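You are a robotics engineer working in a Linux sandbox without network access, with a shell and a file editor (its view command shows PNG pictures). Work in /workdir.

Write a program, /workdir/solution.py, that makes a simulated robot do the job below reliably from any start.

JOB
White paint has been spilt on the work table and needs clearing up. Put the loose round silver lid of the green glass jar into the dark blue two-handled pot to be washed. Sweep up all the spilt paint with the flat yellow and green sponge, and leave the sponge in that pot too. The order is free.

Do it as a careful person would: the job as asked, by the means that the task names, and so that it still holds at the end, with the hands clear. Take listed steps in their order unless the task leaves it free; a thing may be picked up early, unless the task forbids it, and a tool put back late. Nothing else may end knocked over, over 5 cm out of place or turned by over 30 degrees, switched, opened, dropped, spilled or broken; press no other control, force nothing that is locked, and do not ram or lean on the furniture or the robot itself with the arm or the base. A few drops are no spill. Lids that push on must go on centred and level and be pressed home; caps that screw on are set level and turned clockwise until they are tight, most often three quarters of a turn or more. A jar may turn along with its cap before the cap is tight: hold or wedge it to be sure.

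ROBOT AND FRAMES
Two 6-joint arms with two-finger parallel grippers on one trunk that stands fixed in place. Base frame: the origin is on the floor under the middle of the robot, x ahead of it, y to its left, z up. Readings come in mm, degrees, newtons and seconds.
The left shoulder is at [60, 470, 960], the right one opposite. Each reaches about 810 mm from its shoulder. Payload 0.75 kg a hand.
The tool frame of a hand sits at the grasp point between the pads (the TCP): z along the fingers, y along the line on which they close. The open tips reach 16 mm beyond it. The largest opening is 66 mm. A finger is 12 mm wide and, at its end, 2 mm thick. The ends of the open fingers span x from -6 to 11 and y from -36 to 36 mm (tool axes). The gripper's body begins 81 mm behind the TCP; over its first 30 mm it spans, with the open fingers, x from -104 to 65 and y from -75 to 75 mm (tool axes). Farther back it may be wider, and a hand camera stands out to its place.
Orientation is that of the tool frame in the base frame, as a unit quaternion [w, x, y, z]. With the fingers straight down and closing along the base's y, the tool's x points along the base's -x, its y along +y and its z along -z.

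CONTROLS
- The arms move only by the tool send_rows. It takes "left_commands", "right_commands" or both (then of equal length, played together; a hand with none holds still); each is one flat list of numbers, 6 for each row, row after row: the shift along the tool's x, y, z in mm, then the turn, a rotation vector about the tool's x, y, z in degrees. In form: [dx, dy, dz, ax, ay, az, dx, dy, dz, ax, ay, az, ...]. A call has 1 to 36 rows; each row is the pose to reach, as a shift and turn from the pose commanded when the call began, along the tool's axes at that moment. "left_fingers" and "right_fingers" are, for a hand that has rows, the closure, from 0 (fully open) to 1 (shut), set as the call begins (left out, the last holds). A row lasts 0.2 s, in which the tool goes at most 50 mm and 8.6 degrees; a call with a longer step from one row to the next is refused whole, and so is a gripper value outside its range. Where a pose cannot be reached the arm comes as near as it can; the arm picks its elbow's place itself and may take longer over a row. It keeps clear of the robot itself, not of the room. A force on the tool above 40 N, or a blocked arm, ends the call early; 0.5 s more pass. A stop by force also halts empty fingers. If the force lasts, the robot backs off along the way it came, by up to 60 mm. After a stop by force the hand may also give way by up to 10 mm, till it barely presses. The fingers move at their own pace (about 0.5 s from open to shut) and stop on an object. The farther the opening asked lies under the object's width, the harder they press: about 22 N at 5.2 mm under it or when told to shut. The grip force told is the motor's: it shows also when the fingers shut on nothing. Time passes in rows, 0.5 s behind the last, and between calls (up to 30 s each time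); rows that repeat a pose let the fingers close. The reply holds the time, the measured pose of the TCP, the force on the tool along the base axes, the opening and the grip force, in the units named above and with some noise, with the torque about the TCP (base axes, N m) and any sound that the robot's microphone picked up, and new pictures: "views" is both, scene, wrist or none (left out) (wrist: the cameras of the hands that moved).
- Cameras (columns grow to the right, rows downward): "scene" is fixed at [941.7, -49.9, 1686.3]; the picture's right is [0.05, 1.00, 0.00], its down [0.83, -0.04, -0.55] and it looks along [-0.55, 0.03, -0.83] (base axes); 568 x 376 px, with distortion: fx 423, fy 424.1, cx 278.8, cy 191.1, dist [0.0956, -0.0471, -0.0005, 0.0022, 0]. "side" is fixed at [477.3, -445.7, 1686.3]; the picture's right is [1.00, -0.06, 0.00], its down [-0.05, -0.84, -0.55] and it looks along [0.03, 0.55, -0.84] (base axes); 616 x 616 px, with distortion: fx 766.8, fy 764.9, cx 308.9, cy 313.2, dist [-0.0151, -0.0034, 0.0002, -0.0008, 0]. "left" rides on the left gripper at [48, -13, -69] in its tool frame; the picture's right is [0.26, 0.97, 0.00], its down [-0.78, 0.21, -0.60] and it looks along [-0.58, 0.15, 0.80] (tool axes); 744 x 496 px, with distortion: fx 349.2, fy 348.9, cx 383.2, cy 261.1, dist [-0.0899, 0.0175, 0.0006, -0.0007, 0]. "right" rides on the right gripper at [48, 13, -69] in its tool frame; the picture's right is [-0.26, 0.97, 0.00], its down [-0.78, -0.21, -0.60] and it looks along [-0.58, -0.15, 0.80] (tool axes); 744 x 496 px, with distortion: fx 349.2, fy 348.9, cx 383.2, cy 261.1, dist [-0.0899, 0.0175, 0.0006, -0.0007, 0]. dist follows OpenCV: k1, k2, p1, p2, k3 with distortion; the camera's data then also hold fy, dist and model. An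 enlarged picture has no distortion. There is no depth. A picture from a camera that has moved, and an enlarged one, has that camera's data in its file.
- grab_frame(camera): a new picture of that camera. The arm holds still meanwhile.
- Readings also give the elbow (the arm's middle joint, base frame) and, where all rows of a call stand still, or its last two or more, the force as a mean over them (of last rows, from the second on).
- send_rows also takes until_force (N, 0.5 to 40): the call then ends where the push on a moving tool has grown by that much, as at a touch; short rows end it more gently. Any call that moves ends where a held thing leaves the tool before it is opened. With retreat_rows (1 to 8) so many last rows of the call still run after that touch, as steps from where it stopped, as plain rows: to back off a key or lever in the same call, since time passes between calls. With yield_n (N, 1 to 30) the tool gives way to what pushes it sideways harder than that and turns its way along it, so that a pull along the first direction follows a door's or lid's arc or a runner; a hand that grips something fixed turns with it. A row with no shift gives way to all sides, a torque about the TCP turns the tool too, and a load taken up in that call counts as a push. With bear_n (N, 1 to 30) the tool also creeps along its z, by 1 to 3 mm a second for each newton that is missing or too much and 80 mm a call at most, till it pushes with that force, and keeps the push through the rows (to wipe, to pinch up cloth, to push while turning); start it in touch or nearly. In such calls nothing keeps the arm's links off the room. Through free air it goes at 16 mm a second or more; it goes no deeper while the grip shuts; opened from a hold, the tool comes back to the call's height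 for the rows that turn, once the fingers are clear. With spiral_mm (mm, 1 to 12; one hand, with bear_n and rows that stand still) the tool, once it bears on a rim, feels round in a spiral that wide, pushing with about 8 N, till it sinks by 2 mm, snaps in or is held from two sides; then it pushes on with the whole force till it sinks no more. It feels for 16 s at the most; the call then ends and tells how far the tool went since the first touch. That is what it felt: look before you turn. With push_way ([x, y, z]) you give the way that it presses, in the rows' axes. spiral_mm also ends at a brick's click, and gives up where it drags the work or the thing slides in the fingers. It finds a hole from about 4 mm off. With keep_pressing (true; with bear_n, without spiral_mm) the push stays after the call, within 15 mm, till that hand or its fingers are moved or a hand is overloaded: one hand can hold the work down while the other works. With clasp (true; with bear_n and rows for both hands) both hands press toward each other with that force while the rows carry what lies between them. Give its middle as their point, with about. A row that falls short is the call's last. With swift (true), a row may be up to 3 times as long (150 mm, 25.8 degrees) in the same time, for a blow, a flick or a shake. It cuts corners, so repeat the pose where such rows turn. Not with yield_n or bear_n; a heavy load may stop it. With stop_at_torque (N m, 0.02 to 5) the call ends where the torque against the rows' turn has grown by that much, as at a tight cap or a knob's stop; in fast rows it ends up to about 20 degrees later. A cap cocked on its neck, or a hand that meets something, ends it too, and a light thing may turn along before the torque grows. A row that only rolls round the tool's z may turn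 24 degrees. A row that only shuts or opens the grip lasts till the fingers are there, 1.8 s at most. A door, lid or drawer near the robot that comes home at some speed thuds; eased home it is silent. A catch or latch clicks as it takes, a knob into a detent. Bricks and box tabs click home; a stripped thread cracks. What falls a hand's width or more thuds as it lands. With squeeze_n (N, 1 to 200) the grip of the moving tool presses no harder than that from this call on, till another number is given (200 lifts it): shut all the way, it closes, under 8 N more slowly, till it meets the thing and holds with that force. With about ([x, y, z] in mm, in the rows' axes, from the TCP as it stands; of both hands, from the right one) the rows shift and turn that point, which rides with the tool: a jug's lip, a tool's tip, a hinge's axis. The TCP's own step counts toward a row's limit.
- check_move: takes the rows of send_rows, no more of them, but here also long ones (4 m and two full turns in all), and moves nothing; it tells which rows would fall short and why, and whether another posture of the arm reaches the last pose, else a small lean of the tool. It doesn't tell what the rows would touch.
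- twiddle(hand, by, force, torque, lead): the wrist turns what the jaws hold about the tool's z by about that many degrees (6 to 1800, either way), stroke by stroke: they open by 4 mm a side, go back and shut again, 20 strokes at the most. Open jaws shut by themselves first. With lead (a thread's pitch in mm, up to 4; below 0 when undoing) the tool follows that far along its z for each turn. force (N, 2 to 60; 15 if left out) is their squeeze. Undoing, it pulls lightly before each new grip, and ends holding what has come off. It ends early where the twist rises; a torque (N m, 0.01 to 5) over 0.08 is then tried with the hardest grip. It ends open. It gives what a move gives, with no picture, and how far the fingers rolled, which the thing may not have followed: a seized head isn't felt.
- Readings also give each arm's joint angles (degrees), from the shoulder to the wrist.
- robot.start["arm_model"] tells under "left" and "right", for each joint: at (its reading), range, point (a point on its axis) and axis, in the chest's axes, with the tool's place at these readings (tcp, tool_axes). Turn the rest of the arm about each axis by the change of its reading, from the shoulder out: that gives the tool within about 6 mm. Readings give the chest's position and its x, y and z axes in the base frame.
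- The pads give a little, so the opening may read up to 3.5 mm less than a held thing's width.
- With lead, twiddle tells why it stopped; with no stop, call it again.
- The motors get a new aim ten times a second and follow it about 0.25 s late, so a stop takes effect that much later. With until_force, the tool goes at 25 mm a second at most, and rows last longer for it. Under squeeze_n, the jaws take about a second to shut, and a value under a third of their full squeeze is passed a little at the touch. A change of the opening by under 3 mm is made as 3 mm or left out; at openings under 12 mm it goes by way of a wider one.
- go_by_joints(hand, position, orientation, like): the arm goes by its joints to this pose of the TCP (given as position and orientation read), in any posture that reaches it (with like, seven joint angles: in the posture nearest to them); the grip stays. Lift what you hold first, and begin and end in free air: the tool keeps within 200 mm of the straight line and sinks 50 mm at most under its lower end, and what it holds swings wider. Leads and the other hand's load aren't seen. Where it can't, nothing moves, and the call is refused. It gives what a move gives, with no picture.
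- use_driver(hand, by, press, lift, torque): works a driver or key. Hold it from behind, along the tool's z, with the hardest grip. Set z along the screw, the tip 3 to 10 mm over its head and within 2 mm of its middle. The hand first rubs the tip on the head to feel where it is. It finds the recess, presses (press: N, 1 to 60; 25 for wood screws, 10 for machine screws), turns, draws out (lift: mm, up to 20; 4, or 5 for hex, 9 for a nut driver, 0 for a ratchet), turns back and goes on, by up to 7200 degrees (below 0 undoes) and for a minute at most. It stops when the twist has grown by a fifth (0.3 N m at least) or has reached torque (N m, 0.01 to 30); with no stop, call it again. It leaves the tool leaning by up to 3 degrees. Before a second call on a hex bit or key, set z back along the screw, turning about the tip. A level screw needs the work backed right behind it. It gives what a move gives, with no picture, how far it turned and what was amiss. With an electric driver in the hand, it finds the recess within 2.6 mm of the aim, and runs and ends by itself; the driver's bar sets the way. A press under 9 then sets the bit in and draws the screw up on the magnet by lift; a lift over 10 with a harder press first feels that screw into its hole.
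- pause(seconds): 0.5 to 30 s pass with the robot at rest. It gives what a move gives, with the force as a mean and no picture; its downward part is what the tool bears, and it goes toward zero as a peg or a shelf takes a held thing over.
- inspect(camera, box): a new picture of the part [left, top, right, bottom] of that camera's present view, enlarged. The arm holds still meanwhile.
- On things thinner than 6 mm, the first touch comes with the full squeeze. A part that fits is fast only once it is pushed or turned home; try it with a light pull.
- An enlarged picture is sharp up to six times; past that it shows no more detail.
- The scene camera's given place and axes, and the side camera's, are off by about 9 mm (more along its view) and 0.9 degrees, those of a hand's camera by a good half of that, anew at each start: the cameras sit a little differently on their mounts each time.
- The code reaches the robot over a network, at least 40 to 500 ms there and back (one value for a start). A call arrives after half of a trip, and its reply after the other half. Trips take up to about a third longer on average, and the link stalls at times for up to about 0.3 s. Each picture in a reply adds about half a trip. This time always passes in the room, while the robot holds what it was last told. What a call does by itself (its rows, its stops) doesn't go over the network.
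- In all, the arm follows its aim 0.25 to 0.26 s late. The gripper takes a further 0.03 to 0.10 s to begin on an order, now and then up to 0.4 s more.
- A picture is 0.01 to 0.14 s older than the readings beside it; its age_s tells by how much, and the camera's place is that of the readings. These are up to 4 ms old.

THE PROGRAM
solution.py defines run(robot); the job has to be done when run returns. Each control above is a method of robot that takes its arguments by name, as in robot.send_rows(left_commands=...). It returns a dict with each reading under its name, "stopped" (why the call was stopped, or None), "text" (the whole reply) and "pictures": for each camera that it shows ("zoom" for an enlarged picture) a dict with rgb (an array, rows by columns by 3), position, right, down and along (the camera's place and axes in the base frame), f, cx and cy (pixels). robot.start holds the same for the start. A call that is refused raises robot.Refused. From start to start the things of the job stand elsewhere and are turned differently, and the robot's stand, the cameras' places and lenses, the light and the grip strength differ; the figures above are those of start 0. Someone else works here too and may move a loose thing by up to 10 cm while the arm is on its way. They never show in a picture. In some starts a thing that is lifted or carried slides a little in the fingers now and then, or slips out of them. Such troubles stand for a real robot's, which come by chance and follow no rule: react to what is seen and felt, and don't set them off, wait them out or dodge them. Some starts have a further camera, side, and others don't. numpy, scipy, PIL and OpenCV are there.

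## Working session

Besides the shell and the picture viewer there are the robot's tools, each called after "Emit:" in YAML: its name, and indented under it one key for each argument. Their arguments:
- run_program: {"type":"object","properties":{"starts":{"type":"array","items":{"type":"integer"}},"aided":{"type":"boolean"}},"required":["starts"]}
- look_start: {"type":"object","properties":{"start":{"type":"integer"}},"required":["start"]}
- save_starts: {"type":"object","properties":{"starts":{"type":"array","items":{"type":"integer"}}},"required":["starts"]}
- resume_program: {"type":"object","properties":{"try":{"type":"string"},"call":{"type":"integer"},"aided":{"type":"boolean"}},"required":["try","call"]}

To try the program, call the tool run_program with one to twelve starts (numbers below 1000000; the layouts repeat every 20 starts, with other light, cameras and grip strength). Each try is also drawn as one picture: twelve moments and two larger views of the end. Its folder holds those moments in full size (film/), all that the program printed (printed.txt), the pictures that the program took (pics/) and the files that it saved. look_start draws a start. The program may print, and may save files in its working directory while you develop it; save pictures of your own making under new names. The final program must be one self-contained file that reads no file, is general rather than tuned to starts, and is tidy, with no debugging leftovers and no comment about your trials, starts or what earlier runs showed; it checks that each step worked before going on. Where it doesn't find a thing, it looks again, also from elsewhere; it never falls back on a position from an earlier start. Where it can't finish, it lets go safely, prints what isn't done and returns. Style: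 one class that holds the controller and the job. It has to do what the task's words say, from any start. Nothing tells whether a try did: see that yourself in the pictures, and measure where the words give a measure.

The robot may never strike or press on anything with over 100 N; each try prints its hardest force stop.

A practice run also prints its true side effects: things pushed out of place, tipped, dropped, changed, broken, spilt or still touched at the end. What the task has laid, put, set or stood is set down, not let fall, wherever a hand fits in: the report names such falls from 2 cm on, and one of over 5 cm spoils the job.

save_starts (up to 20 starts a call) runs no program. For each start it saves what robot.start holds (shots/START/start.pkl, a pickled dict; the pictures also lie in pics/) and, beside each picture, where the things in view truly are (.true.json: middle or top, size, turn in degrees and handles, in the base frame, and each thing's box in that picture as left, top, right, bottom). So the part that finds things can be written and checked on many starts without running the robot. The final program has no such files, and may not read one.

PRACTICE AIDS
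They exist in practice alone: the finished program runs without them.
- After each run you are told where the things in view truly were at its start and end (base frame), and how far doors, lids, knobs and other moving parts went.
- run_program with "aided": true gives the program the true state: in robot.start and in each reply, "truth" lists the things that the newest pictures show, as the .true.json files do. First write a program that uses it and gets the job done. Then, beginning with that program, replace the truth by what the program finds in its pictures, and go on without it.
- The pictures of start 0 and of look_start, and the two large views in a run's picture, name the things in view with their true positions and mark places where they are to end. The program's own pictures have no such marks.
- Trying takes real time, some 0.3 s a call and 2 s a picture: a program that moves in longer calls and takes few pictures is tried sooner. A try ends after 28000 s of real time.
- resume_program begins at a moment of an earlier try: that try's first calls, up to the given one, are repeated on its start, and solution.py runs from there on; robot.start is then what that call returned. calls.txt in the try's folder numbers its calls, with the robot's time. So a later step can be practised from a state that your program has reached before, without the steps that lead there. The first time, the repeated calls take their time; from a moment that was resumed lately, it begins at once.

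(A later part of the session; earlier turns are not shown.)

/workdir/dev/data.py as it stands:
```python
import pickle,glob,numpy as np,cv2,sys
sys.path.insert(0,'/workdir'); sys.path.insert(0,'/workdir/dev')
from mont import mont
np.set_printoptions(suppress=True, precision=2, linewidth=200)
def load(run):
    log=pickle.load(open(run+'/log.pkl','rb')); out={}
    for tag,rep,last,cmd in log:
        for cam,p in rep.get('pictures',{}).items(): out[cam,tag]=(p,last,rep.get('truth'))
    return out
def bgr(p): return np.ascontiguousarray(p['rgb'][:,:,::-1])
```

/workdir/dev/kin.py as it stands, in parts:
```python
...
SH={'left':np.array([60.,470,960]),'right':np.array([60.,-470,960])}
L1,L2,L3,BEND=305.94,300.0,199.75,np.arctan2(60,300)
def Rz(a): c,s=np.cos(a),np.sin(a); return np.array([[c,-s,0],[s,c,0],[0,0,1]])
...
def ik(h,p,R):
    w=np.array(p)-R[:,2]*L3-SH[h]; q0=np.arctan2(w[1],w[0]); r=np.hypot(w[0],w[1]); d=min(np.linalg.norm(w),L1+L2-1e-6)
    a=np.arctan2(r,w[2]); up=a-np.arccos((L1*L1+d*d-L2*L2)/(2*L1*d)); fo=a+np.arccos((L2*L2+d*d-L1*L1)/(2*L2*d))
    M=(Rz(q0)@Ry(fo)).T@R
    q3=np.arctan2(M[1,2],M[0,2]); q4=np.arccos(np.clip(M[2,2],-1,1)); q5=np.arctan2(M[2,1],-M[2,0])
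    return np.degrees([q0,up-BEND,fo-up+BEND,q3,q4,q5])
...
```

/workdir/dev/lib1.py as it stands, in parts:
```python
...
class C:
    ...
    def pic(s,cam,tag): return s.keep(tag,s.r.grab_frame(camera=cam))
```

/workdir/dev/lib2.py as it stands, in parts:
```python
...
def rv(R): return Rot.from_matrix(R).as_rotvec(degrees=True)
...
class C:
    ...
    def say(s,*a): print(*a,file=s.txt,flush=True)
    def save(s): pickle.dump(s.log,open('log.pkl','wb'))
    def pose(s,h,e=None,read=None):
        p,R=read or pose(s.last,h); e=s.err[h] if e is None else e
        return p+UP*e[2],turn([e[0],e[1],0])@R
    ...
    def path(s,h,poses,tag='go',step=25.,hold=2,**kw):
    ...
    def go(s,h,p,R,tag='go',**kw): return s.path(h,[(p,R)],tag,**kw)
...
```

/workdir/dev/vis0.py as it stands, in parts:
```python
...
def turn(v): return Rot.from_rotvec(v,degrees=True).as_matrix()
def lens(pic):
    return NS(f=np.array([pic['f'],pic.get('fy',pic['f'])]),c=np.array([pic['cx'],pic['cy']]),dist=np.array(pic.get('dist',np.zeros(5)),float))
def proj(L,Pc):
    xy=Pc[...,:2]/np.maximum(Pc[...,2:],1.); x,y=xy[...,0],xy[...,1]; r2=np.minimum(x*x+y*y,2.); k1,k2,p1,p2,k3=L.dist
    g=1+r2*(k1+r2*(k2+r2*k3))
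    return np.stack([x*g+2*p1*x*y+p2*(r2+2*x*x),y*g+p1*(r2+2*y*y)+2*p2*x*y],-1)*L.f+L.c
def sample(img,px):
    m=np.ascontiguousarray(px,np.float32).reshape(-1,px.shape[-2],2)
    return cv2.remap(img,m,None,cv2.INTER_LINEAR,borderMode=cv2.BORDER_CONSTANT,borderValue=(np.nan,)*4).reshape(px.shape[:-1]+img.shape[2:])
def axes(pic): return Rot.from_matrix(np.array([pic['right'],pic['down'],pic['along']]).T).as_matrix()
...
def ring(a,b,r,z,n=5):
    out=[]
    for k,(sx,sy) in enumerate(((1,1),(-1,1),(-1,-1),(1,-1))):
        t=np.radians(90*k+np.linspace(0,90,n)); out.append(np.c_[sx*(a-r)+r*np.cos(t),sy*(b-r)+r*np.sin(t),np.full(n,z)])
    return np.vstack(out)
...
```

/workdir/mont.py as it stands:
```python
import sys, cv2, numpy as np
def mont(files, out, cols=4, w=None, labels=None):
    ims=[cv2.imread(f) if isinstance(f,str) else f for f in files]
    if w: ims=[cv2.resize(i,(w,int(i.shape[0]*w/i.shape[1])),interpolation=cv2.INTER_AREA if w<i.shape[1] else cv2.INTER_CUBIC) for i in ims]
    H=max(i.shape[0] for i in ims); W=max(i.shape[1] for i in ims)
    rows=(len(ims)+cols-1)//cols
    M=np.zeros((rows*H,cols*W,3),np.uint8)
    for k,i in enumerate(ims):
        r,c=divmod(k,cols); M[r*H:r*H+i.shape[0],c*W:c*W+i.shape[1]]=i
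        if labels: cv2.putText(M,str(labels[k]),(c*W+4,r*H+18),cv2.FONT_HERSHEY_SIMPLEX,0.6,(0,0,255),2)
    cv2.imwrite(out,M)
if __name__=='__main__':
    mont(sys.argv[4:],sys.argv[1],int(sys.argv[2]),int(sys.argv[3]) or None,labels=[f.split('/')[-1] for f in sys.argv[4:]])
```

View /workdir/view/a.png

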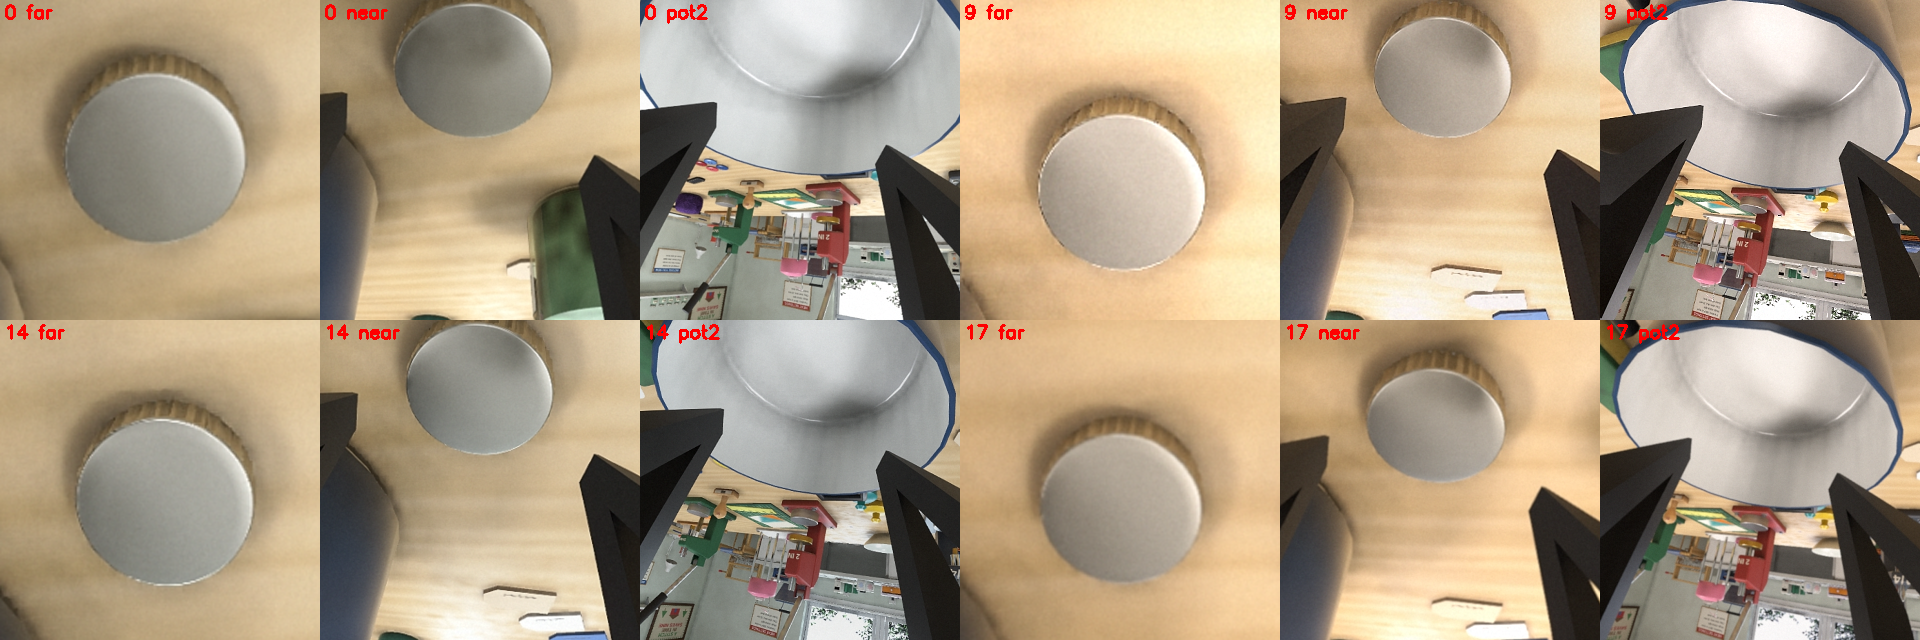

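```bash
cd /workdir; cat > /tmp/v.py <<'E'
import sys; sys.path.insert(0,'/workdir/dev')
from data import *
ims=[];lb=[]
for s in (0,7,9,14):
    d=load('runs/011_start%d'%s)
    for k in ('survey','far','wiped0'):
        ims.append(bgr(d['right',k][0])); lb.append('%d %s'%(s,k))
mont(ims,'view/a.png',3,w=480,labels=lb)
E
python3 /tmp/v.py
```

```text
(no output)
```

View /workdir/view/a.png

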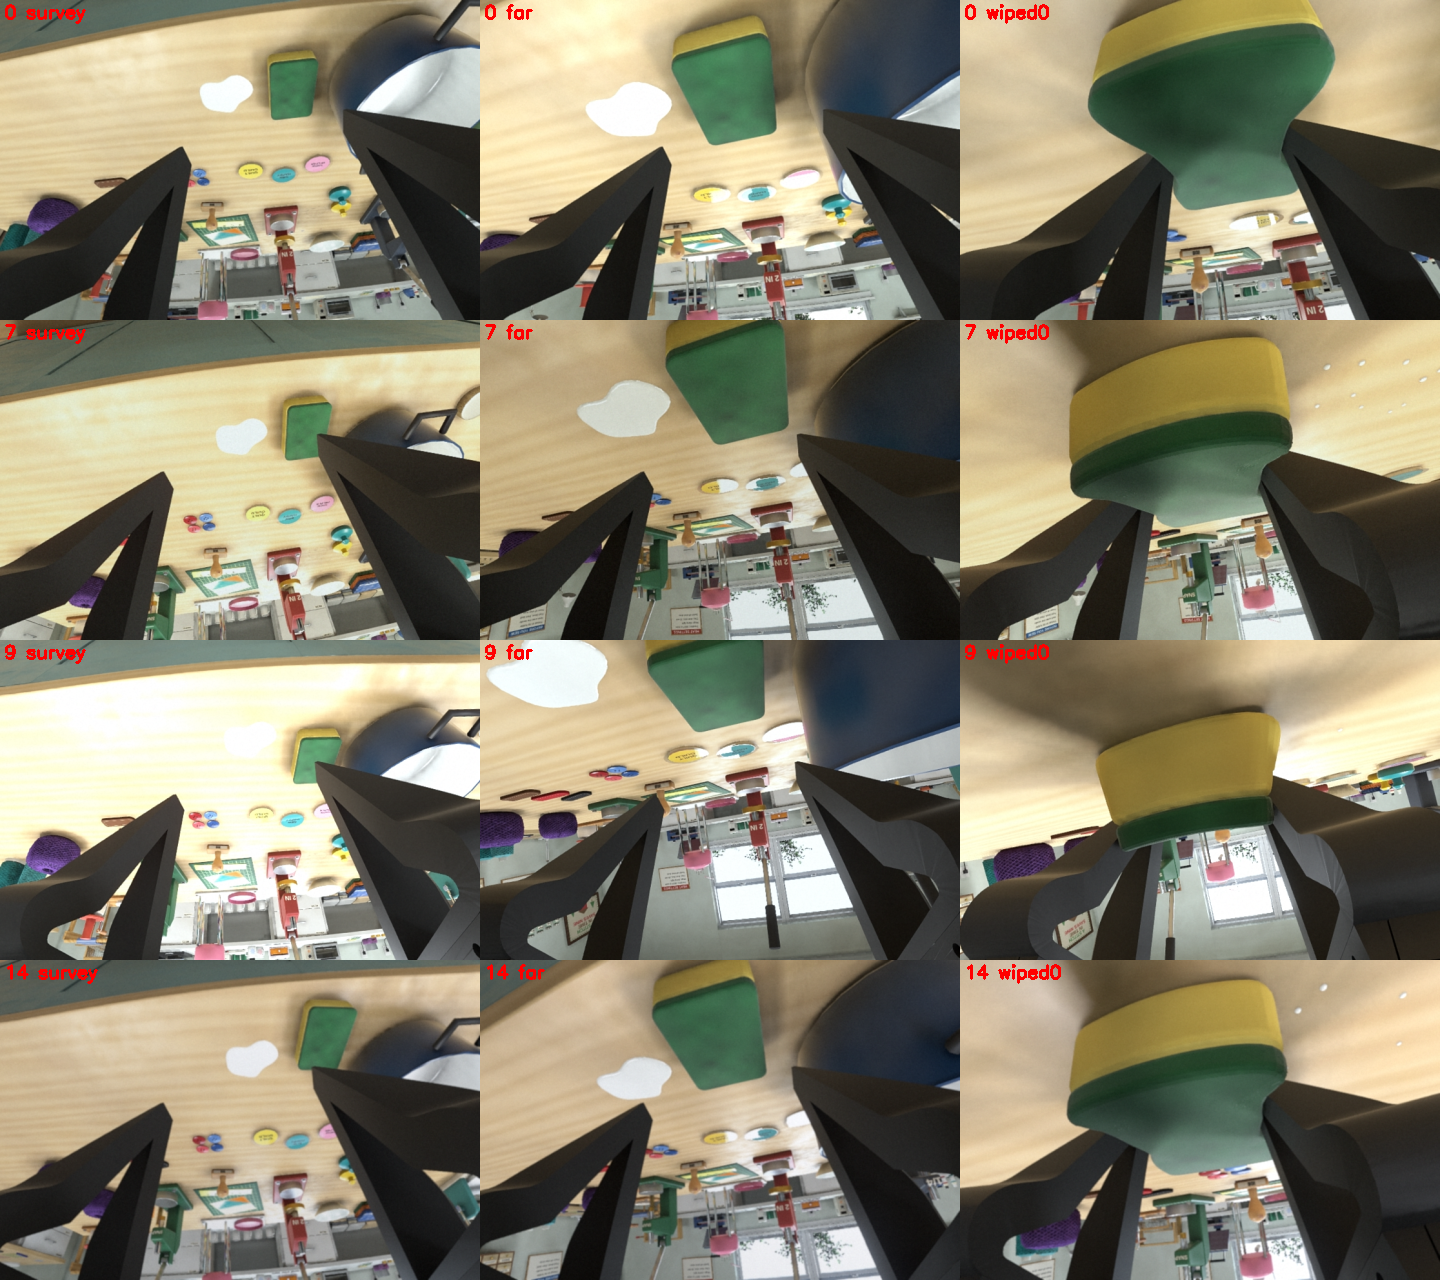

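```bash
cd /workdir; cat > dev/e11.py <<'E'
def run(robot):
    c=C(robot); h='left'; pic=robot.start['pictures']['scene']; cam=np.array(pic['position'])
    P=np.array([520,60,1120.]); 
    def zoom(tag):
        p,R=c.pose(h); q=proj(lens(pic),(p-R[:,2]*55-cam)@axes(pic)); box=[int(x) for x in np.r_[q-85,q+85]]
        box=np.clip(box,0,[568,376,568,376]); c.log.append((tag,robot.inspect(camera='scene',box=[int(x) for x in box]),dict(c.last,pictures=None),0))
    d=P+[-40,0,40]-cam; d/=np.linalg.norm(d); z=np.cross(np.cross(d,[.5,-.6,-.6]),d); z/=np.linalg.norm(z)
    for tag,x in (('x+',-d),('y',np.cross(d,z)),('x-',d)):
        R=np.c_[x,np.cross(z,x),z]; c.say(tag,ik(h,P,R))
        p0,R0=c.pose(h); mid=R0@turn(rv(R0.T@R)/2)
        c.go(h,(p0+P)/2,mid); c.go(h,P,R); zoom(tag)
    c.save()
E
cat dev/kin.py dev/vis0.py dev/lib2.py dev/e11.py > solution.py
```

```text
(no output)
```

Emit:
run_program:
  starts: [9]

```text
start 9: the program ran to its end; ended at 21 s after 9 calls; force stops 0; side effects: none; picture: runs/012_start9/film.png
truly, at the start (base frame, mm): jar lid middle [590.0, 230.0, 867.0], turned 90.0 degrees; enamel dye pot middle [655.0, 70.0, 910.0], turned -180.0 degrees; sponge middle [642.0, -82.0, 876.0]
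truly, at the end (base frame, mm): jar lid middle [590.0, 230.0, 867.0], turned 90.0 degrees; enamel dye pot middle [655.0, 70.0, 910.0], turned -180.0 degrees; sponge middle [642.0, -82.0, 876.0]; badge blank middle [810.0, -20.0, 863.0], turned -90.0 degrees; pigment jar middle [717.0, 352.0, 914.0], turned -158.0 degrees; plywood hang tag middle [800.0, 229.0, 862.0], turned -101.0 degrees; badge blank middle [840.0, -95.0, 863.0], turned -90.0 degrees
```

```bash
cd /workdir; cat runs/012_start9/dbg.txt | cut -c1-200; cat > /tmp/v.py <<'E'
import sys; sys.path.insert(0,'/workdir/dev')
from data import *
exec(open('dev/kin.py').read()+open('dev/vis0.py').read())
d=load('runs/012_start9'); ims=[]
for tag in ('x+','y','x-'):
    pic,last,_=d['zoom',tag]; p,R=pose(last,'left'); g=np.arange(-125,125,.4); z=np.arange(-190,50,.4)
    A,Z=np.meshgrid(g,z); P=np.stack([A,0*A,Z] if tag=='y' else [0*A,A,Z],-1)@R.T+p
    im=np.nan_to_num(sample(pic['rgb'].astype('float32'),proj(lens(pic),(P-pic['position'])@axes(pic))))
    im=np.ascontiguousarray((255*(im/255)**.6).astype('uint8')[:,:,::-1])
    for k in range(-120,121,20): cv2.line(im,(int((k+125)/.4),0),(int((k+125)/.4),599),(0,0,255) if k==0 else (200,120,0),1)
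    for k in range(-180,50,20): cv2.line(im,(0,int((k+190)/.4)),(624,int((k+190)/.4)),(0,0,255) if k==0 else (200,120,0),1)
    ims.append(im)
mont(ims,'view/a.png',3)
E
python3 /tmp/v.py
```

```text
x+ [-38.3  23.1  59.1 -13.5  51.  175.1]
go l t 4.4 p [ 388.7   98.2 1132. ] e [ 1.1 -0.6 -1.6] [ 0.2  0.4 -0.1] F [2.4, -2.1, 8.2] w 66.0 0.0  
go l t 8.2 p [ 510.    65.7 1117.3] e [-10.    5.7  -2.7] [ 2.2 -1.7 -6.6] F [-13.8, 11.1, -6.2] w 66.0 0.1  ['left hand out of reach, approached as far as the arm can: row 16 (row 16: joint 6 at its 
y [-38.3  23.1  59.1 -13.5  51.  -94.9]
go l t 11.3 p [ 514.2   62.5 1117.6] e [-0.8 -0.4 -1.1] [-0.1  0.6  0.5] F [-18.0, 12.7, -9.3] w 66.0 0.0  
go l t 14.3 p [ 518.5   57.  1121.2] e [-1.5 -3.   1.2] [-0.2 -0.4 -0.4] F [-6.5, 5.9, -0.2] w 66.0 0.1  
x- [-38.3  23.1  59.1 -13.5  51.   -4.9]
go l t 17.4 p [ 519.6   58.4 1119.4] e [ 0.4 -0.1 -1.2] [0.1 0.1 0.2] F [-15.0, 11.1, -8.6] w 66.0 0.0  
go l t 20.4 p [ 519.2   60.8 1116.3] e [-0.8  0.8 -3.7] [ 0.3  0.5 -0.1] F [21.9, -17.7, 9.2] w 66.0 0.1  
```

View /workdir/view/a.png

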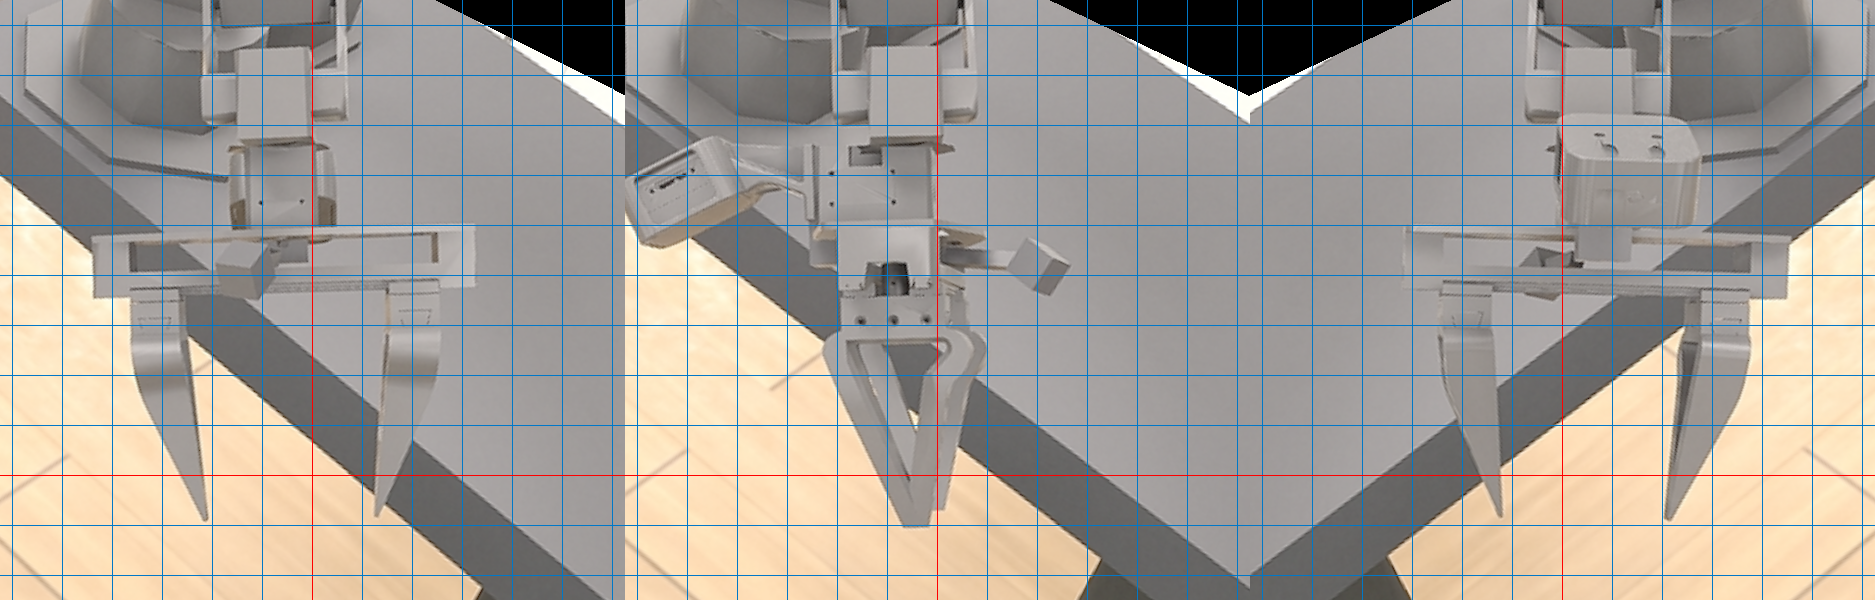

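```bash
cd /workdir; cat > dev/opt.py <<'E'
import numpy as np,sys
exec(open('dev/kin.py').read()+open('dev/vis0.py').read())
from scipy.optimize import differential_evolution
np.set_printoptions(suppress=True, precision=1, linewidth=200)
def tool(az, tilt, side=0., roll=0.):
    return Rot.from_euler('ZYX',[az,-tilt,side],degrees=True).as_matrix()@np.diag([-1.,1,-1])@Rot.from_euler('z',roll,degrees=True).as_matrix()
def loft(secs,step=5):
    rings=[np.array([[x0,y0,z],[x1,y0,z],[x1,y1,z],[x0,y1,z]],float) for z,x0,x1,y0,y1 in secs]; E=[]
    for r in rings: E+=[(r[i],r[(i+1)%4]) for i in range(4)]
    for a,b in zip(rings,rings[1:]): E+=list(zip(a,b))
    return np.vstack([np.linspace(a,b,int(np.linalg.norm(a-b)/step)+2) for a,b in E])
def hand(w):
    f=loft([(16,-2,8,0,2),(-30,-19,22,4,25),(-50,-27,28,6,28),(-58,-21,21,7,28),(-80,-21,21,7,28)])+[0,w/2,0]
    return np.vstack([f,f*[1,-1,1],loft([(-80,-21,21,-76,76),(-105,-21,21,-76,76)]),loft([(-68,46,66,-26,-4),(-90,46,66,-26,-4)]),loft([(-84,21,46,-16,-2),(-92,21,46,-16,-2)]),
       loft([(-91,-98,-92,-23,23),(-110,-105,-52,-23,23),(-135,-72,-24,-23,23)]),loft([(-105,-24,24,-21,21),(-200,-28,28,-28,28)])])
def clear(P,pot):
    d=P-[*pot,0]; r=np.hypot(d[:,0],d[:,1]); z=P[:,2]
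    wall=np.hypot(np.abs(r-92.3),np.maximum(0,z-958))-2.3
    hd=np.linalg.norm(np.maximum(0,np.c_[np.abs(np.abs(d[:,0])-111)-25,np.abs(d[:,1])-38,np.abs(z-940)-6]),axis=1)
    return min(wall.min(),hd.min(),(z-np.where(r<92,865,860)).min())
def best(pot,rolls,M=4,RM=597,w=62):
    H=hand(w)
    def f(x):
        p=np.r_[pot+x[:2],x[2]]; R=tool(*x[3:]); c=p+R@[3,0,12]
        P=np.vstack([H@R.T+p]); 
        lidr=np.hypot(*(c[:2]-pot))
        return c[2]+8*max(0,M-clear(P,pot))+8*max(0,np.linalg.norm(p-R[:,2]*L3-SH['left'])-RM)+8*max(0,lidr-55)
    r=differential_evolution(f,[(-60,60),(-60,60),(880,960),(-70,0),(10,65),(-30,30),rolls],seed=1,popsize=14,maxiter=160,tol=1e-6,polish=False)
    x=r.x; p=np.r_[pot+x[:2],x[2]]; az=np.arctan2(pot[1]-470,pot[0]-60)
    print('dist %.0f'%np.hypot(*(pot-SH['left'][:2])),rolls,'lid z %.1f fall %.1f'%(r.fun,r.fun-872.5),'rel',(Rz(az).T@np.r_[x[:2],0])[:2],x[2:],'q',ik('left',p,tool(*x[3:])),flush=True)
if __name__=='__main__':
  for pot in (np.array([655.,70]),np.array([682.,68])):
    for rolls in ((-30,30),(60,120),(-120,-60),(140,220)): best(pot,rolls)
E
time python3 dev/opt.py
```

```text
dist 717 (-30, 30) lid z 916.9 fall 44.4 rel [-34.8  39.6] [880.5 -31.7  41.8   5.3  -5.7] q [-32.3  48.2  58.6  10.8  32.  -15.4]
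dist 717 (60, 120) lid z 916.1 fall 43.6 rel [-39.  -21.5] [883.1  -1.8  15.9 -27.2  62. ] q [-31.   59.6  31.6 -18.4  63.1  41.3]
dist 717 (-120, -60) lid z 917.8 fall 45.3 rel [-55.9  -6.1] [ 880.1   -2.4   10.8  -27.8 -105.1] q [ -28.4   58.4   34.   -22.1   67.1 -123.4]
dist 717 (140, 220) lid z 916.2 fall 43.7 rel [-43.  -23.5] [880.1 -28.8  26.  -11.7 204.6] q [ -33.    57.6   35.1  -11.2   61.1 -153.8]
dist 741 (-30, 30) lid z 916.2 fall 43.7 rel [-31.  -40.8] [880.7 -15.6  40.9  -2.    2.2] q [-40.   59.4  36.2  19.   47.1 -29.7]
dist 741 (60, 120) lid z 917.1 fall 44.6 rel [-61.5  -4.3] [881.3 -64.6  19.5  25.1 119.1] q [-37.2  57.6  35.8  16.   59.1 137.2]
dist 741 (-120, -60) lid z 923.3 fall 50.8 rel [-54.6  20.7] [892.3 -47.8  28.9   9.3 -60.7] q [-31.5  57.8  33.    1.4  59.  -47.2]
dist 741 (140, 220) lid z 918.3 fall 45.8 rel [-51.2  10.6] [880.2 -30.2  32.5  -3.  185.4] q [ -31.3   56.5   38.8   -3.    52.2 -173.8]
real	0m25.145s
user	0m25.179s
sys	0m0.080s
```

```bash
cd /workdir; python3 - <<'E'
s=open('dev/opt.py').read()
a=s.index('def best'); 
s=s[:a]+'''
def lowest(P,pot,M):
    d=P[:,:2]-pot; r=np.hypot(d[:,0],d[:,1])
    floor=np.where(np.abs(r-92.3)<2.3+M,960,np.where((np.abs(np.abs(d[:,0])-111)<25+M)&(np.abs(d[:,1])<38+M),946,865))
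    return (floor+3-P[:,2]).max()
def best(pot,rolls,M=4,RM=597,w=62):
    H=hand(w)
    def z(x):
        R=tool(*x[2:]); return lowest(H@R.T+[*(pot+x[:2]),0],pot,M),R
    def f(x):
        zz,R=z(x); p=np.r_[pot+x[:2],zz]; c=p+R@[3,0,12]
        lidr=np.hypot(*(c[:2]-pot))
        return c[2]+8*max(0,np.linalg.norm(p-R[:,2]*L3-SH['left'])-RM)+8*max(0,lidr-55)
    r=differential_evolution(f,[(-60,60),(-60,60),(-70,0),(10,65),(-30,30),rolls],seed=1,popsize=20,maxiter=200,tol=1e-6,polish=False)
    x=r.x; p=np.r_[pot+x[:2],z(x)[0]]; az=np.arctan2(pot[1]-470,pot[0]-60)
    print('dist %.0f'%np.hypot(*(pot-SH['left'][:2])),rolls,'lid z %.1f fall %.1f'%(r.fun,r.fun-872.5),'rel',(Rz(az).T@np.r_[x[:2],0])[:2],'z %.0f'%p[2],x[2:],'q',ik('left',p,tool(*x[2:])),flush=True)
if __name__=='__main__':
  for pot in (np.array([655.,70]),np.array([682.,68])):
    for rolls in ((-30,30),(60,120),(-120,-60),(140,220)): best(pot,rolls)
'''
open('dev/opt.py','w').write(s)
E
time python3 dev/opt.py
```

```text
dist 717 (-30, 30) lid z 904.7 fall 32.2 rel [35.6 30.3] z 914 [-45.8  52.5  21.2   7.6] q [-34.9  62.5  31.   22.5  34.1  -4.5]
dist 717 (60, 120) lid z 932.4 fall 59.9 rel [-5.8 32.5] z 943 [ -0.1  33.7 -25.8  60.1] q [-29.1  56.1  31.  -10.   52.5  42.2]
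dist 717 (-120, -60) lid z 928.8 fall 56.3 rel [ -4.1 -29.7] z 940 [-70.   33.7  25.5 -60. ] q [-37.9  56.4  31.    7.3  51.8 -38.1]
dist 717 (140, 220) lid z 910.3 fall 37.8 rel [ 3.4 -0. ] z 917 [-18.5  40.6 -10.4 191.9] q [ -33.8   58.7   31.    -0.4   48.6 -179.3]
dist 741 (-30, 30) lid z 935.2 fall 62.7 rel [-15.6 -18.9] z 946 [-11.6  41.9 -19.5   3.7] q [-33.1  56.8  31.   -6.2  47.1  -7.9]
dist 741 (60, 120) lid z 952.0 fall 79.5 rel [ -1.1 -29.8] z 957 [-70.   44.1  29.8 120. ] q [-36.4  57.2  31.    7.1  40.7 138. ]
dist 741 (-120, -60) lid z 948.1 fall 75.6 rel [ -1.2 -31. ] z 958 [-70.   44.1  30.  -60. ] q [-36.6  57.1  31.    7.5  40.7 -42.3]
dist 741 (140, 220) lid z 928.8 fall 56.3 rel [6.9 4.9] z 934 [-13.7  51.2 -13.1 193.3] q [-33.1  59.7  31.    3.6  36.9 178.5]
real	0m28.675s
user	0m28.800s
sys	0m0.064s
```

```bash
cd /workdir; cat > dev/opt2.py <<'E'
import sys; sys.argv=['']; exec(open('dev/opt.py').read().split("if __name__")[0])
BOX=np.vstack([ring(47.5,32.5,8,z,3) for z in (-16,16)])
def held(al,gx,gy,flip):
    z=np.array([-np.cos(np.radians(al)),-np.sin(np.radians(al)),0]); y=np.array([0,0,flip*1.]); G=np.c_[np.cross(y,z),y,z]
    return (BOX-[gx,gy,0])@G+[3,0,16]
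def best(pot,al,gx,gy,flip,M=4,RM=597,w=44):
    H=hand(w); S=held(al,gx,gy,flip)
    def z(x):
        R=tool(*x[2:]); return max(lowest(H@R.T+[*(pot+x[:2]),0],pot,M),865-(S@R[2]).min()),R
    def f(x):
        zz,R=z(x); p=np.r_[pot+x[:2],zz]; Q=S@R.T+p
        return Q[:,2].mean()+8*max(0,np.linalg.norm(p-R[:,2]*L3-SH['left'])-RM)+8*max(0,np.hypot(*(Q[:,:2]-pot).T).max()-78)+300*max(0,.57-abs(R[2,1]))
    r=differential_evolution(f,[(-60,60),(-60,60),(-90,20),(0,65),(-50,50),(-70,70)],seed=1,popsize=20,maxiter=150,tol=1e-6,polish=False)
    x=r.x; zz,R=z(x); p=np.r_[pot+x[:2],zz]; az=np.arctan2(pot[1]-470,pot[0]-60); Q=S@R.T+p
    print('dist %.0f'%np.hypot(*(pot-SH['left'][:2])),al,gx,gy,flip,'fall %.1f gap %.1f lean %.0f'%(r.fun-881,Q[:,2].min()-865,np.degrees(np.arcsin(R[2,1]))),'rel',(Rz(az).T@np.r_[x[:2],0])[:2],'c',(Rz(az).T@np.r_[Q.mean(0)[:2]-pot,0])[:2],'z %.0f'%p[2],x[2:],flush=True)
for pot in (np.array([655.,70]),np.array([682.,68])):
    for al,gx,gy in ((0,28,0),(30,28,14),(55,28,14),(80,26,14)):
        for flip in (1,-1): best(pot,al,gx,gy,flip)
E
time python3 dev/opt2.py
```

```text
dist 717 0 28 0 1 fall 30.0 gap 0.0 lean 42 rel [-1.1 -0.5] c [28.4  1.7] z 944 [-70.9  36.3  22.9  62.1]
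dist 717 0 28 0 -1 fall 30.0 gap 0.0 lean 42 rel [-1.1 -0.5] c [28.4  1.7] z 944 [-70.9  36.3  22.9  62.1]
dist 717 30 28 14 1 fall 34.2 gap 0.0 lean 42 rel [-3.9  2.3] c [27.3 10.5] z 950 [-67.4  32.7  29.3  60.9]
dist 717 30 28 14 -1 fall 33.1 gap 0.0 lean 35 rel [-4.3  8.2] c [26.  12.2] z 951 [-58.4  40.4  16.3  38.4]
dist 717 55 28 14 1 fall 32.3 gap 0.0 lean 41 rel [-4.4  0.1] c [ 24.4 -11.9] z 946 [-81.9  30.4  29.2  48.8]
dist 717 55 28 14 -1 fall 32.8 gap 0.0 lean 42 rel [-2.5 -8.4] c [27.6  7. ] z 947 [-65.7  38.7  17.6  67.5]
dist 717 80 26 14 1 fall 33.4 gap 0.0 lean -38 rel [2.3 0.1] c [19.9 17.2] z 946 [ 19.8  27.6 -34.8 -69.9]
dist 717 80 26 14 -1 fall 32.6 gap 0.0 lean -39 rel [2.4 1.3] c [ 18.6 -22. ] z 946 [-28.1  43.2  -2.9 -62.2]
dist 741 0 28 0 1 fall 51.4 gap 22.6 lean 49 rel [-7.2 -2.5] c [26.   0.1] z 961 [-62.6  45.4  21.5  64.9]
dist 741 0 28 0 -1 fall 51.4 gap 22.6 lean 49 rel [-7.2 -2.8] c [25.9 -0.3] z 961 [-63.   45.3  21.7  64.7]
dist 741 30 28 14 1 fall 51.6 gap 19.7 lean -48 rel [-9.   4.7] c [26.5  4.8] z 964 [ 16.2  37.8 -33.5 -48.7]
dist 741 30 28 14 -1 fall 51.3 gap 19.9 lean 48 rel [ -9.9 -10.6] c [25.2 -7.9] z 964 [-67.1  44.2  22.5  59. ]
dist 741 55 28 14 1 fall 49.6 gap 15.2 lean 42 rel [-3.3  3.1] c [27.6 -3.8] z 963 [-90.   29.   44.   69.9]
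dist 741 55 28 14 -1 fall 40.0 gap 4.0 lean -35 rel [-1.3 -6. ] c [ 24.6 -19.9] z 958 [ 17.3  37.4 -37.7  -8.5]
dist 741 80 26 14 1 fall 51.4 gap 15.2 lean 39 rel [0.  9.9] c [23.3 -0.6] z 963 [-89.9  24.6  49.4  70. ]
dist 741 80 26 14 -1 fall 44.4 gap 7.3 lean 35 rel [-8.   6.4] c [ 6.  26.7] z 961 [-32.8  48.9   1.4  48. ]
real	0m47.838s
user	0m47.911s
sys	0m0.064s
```

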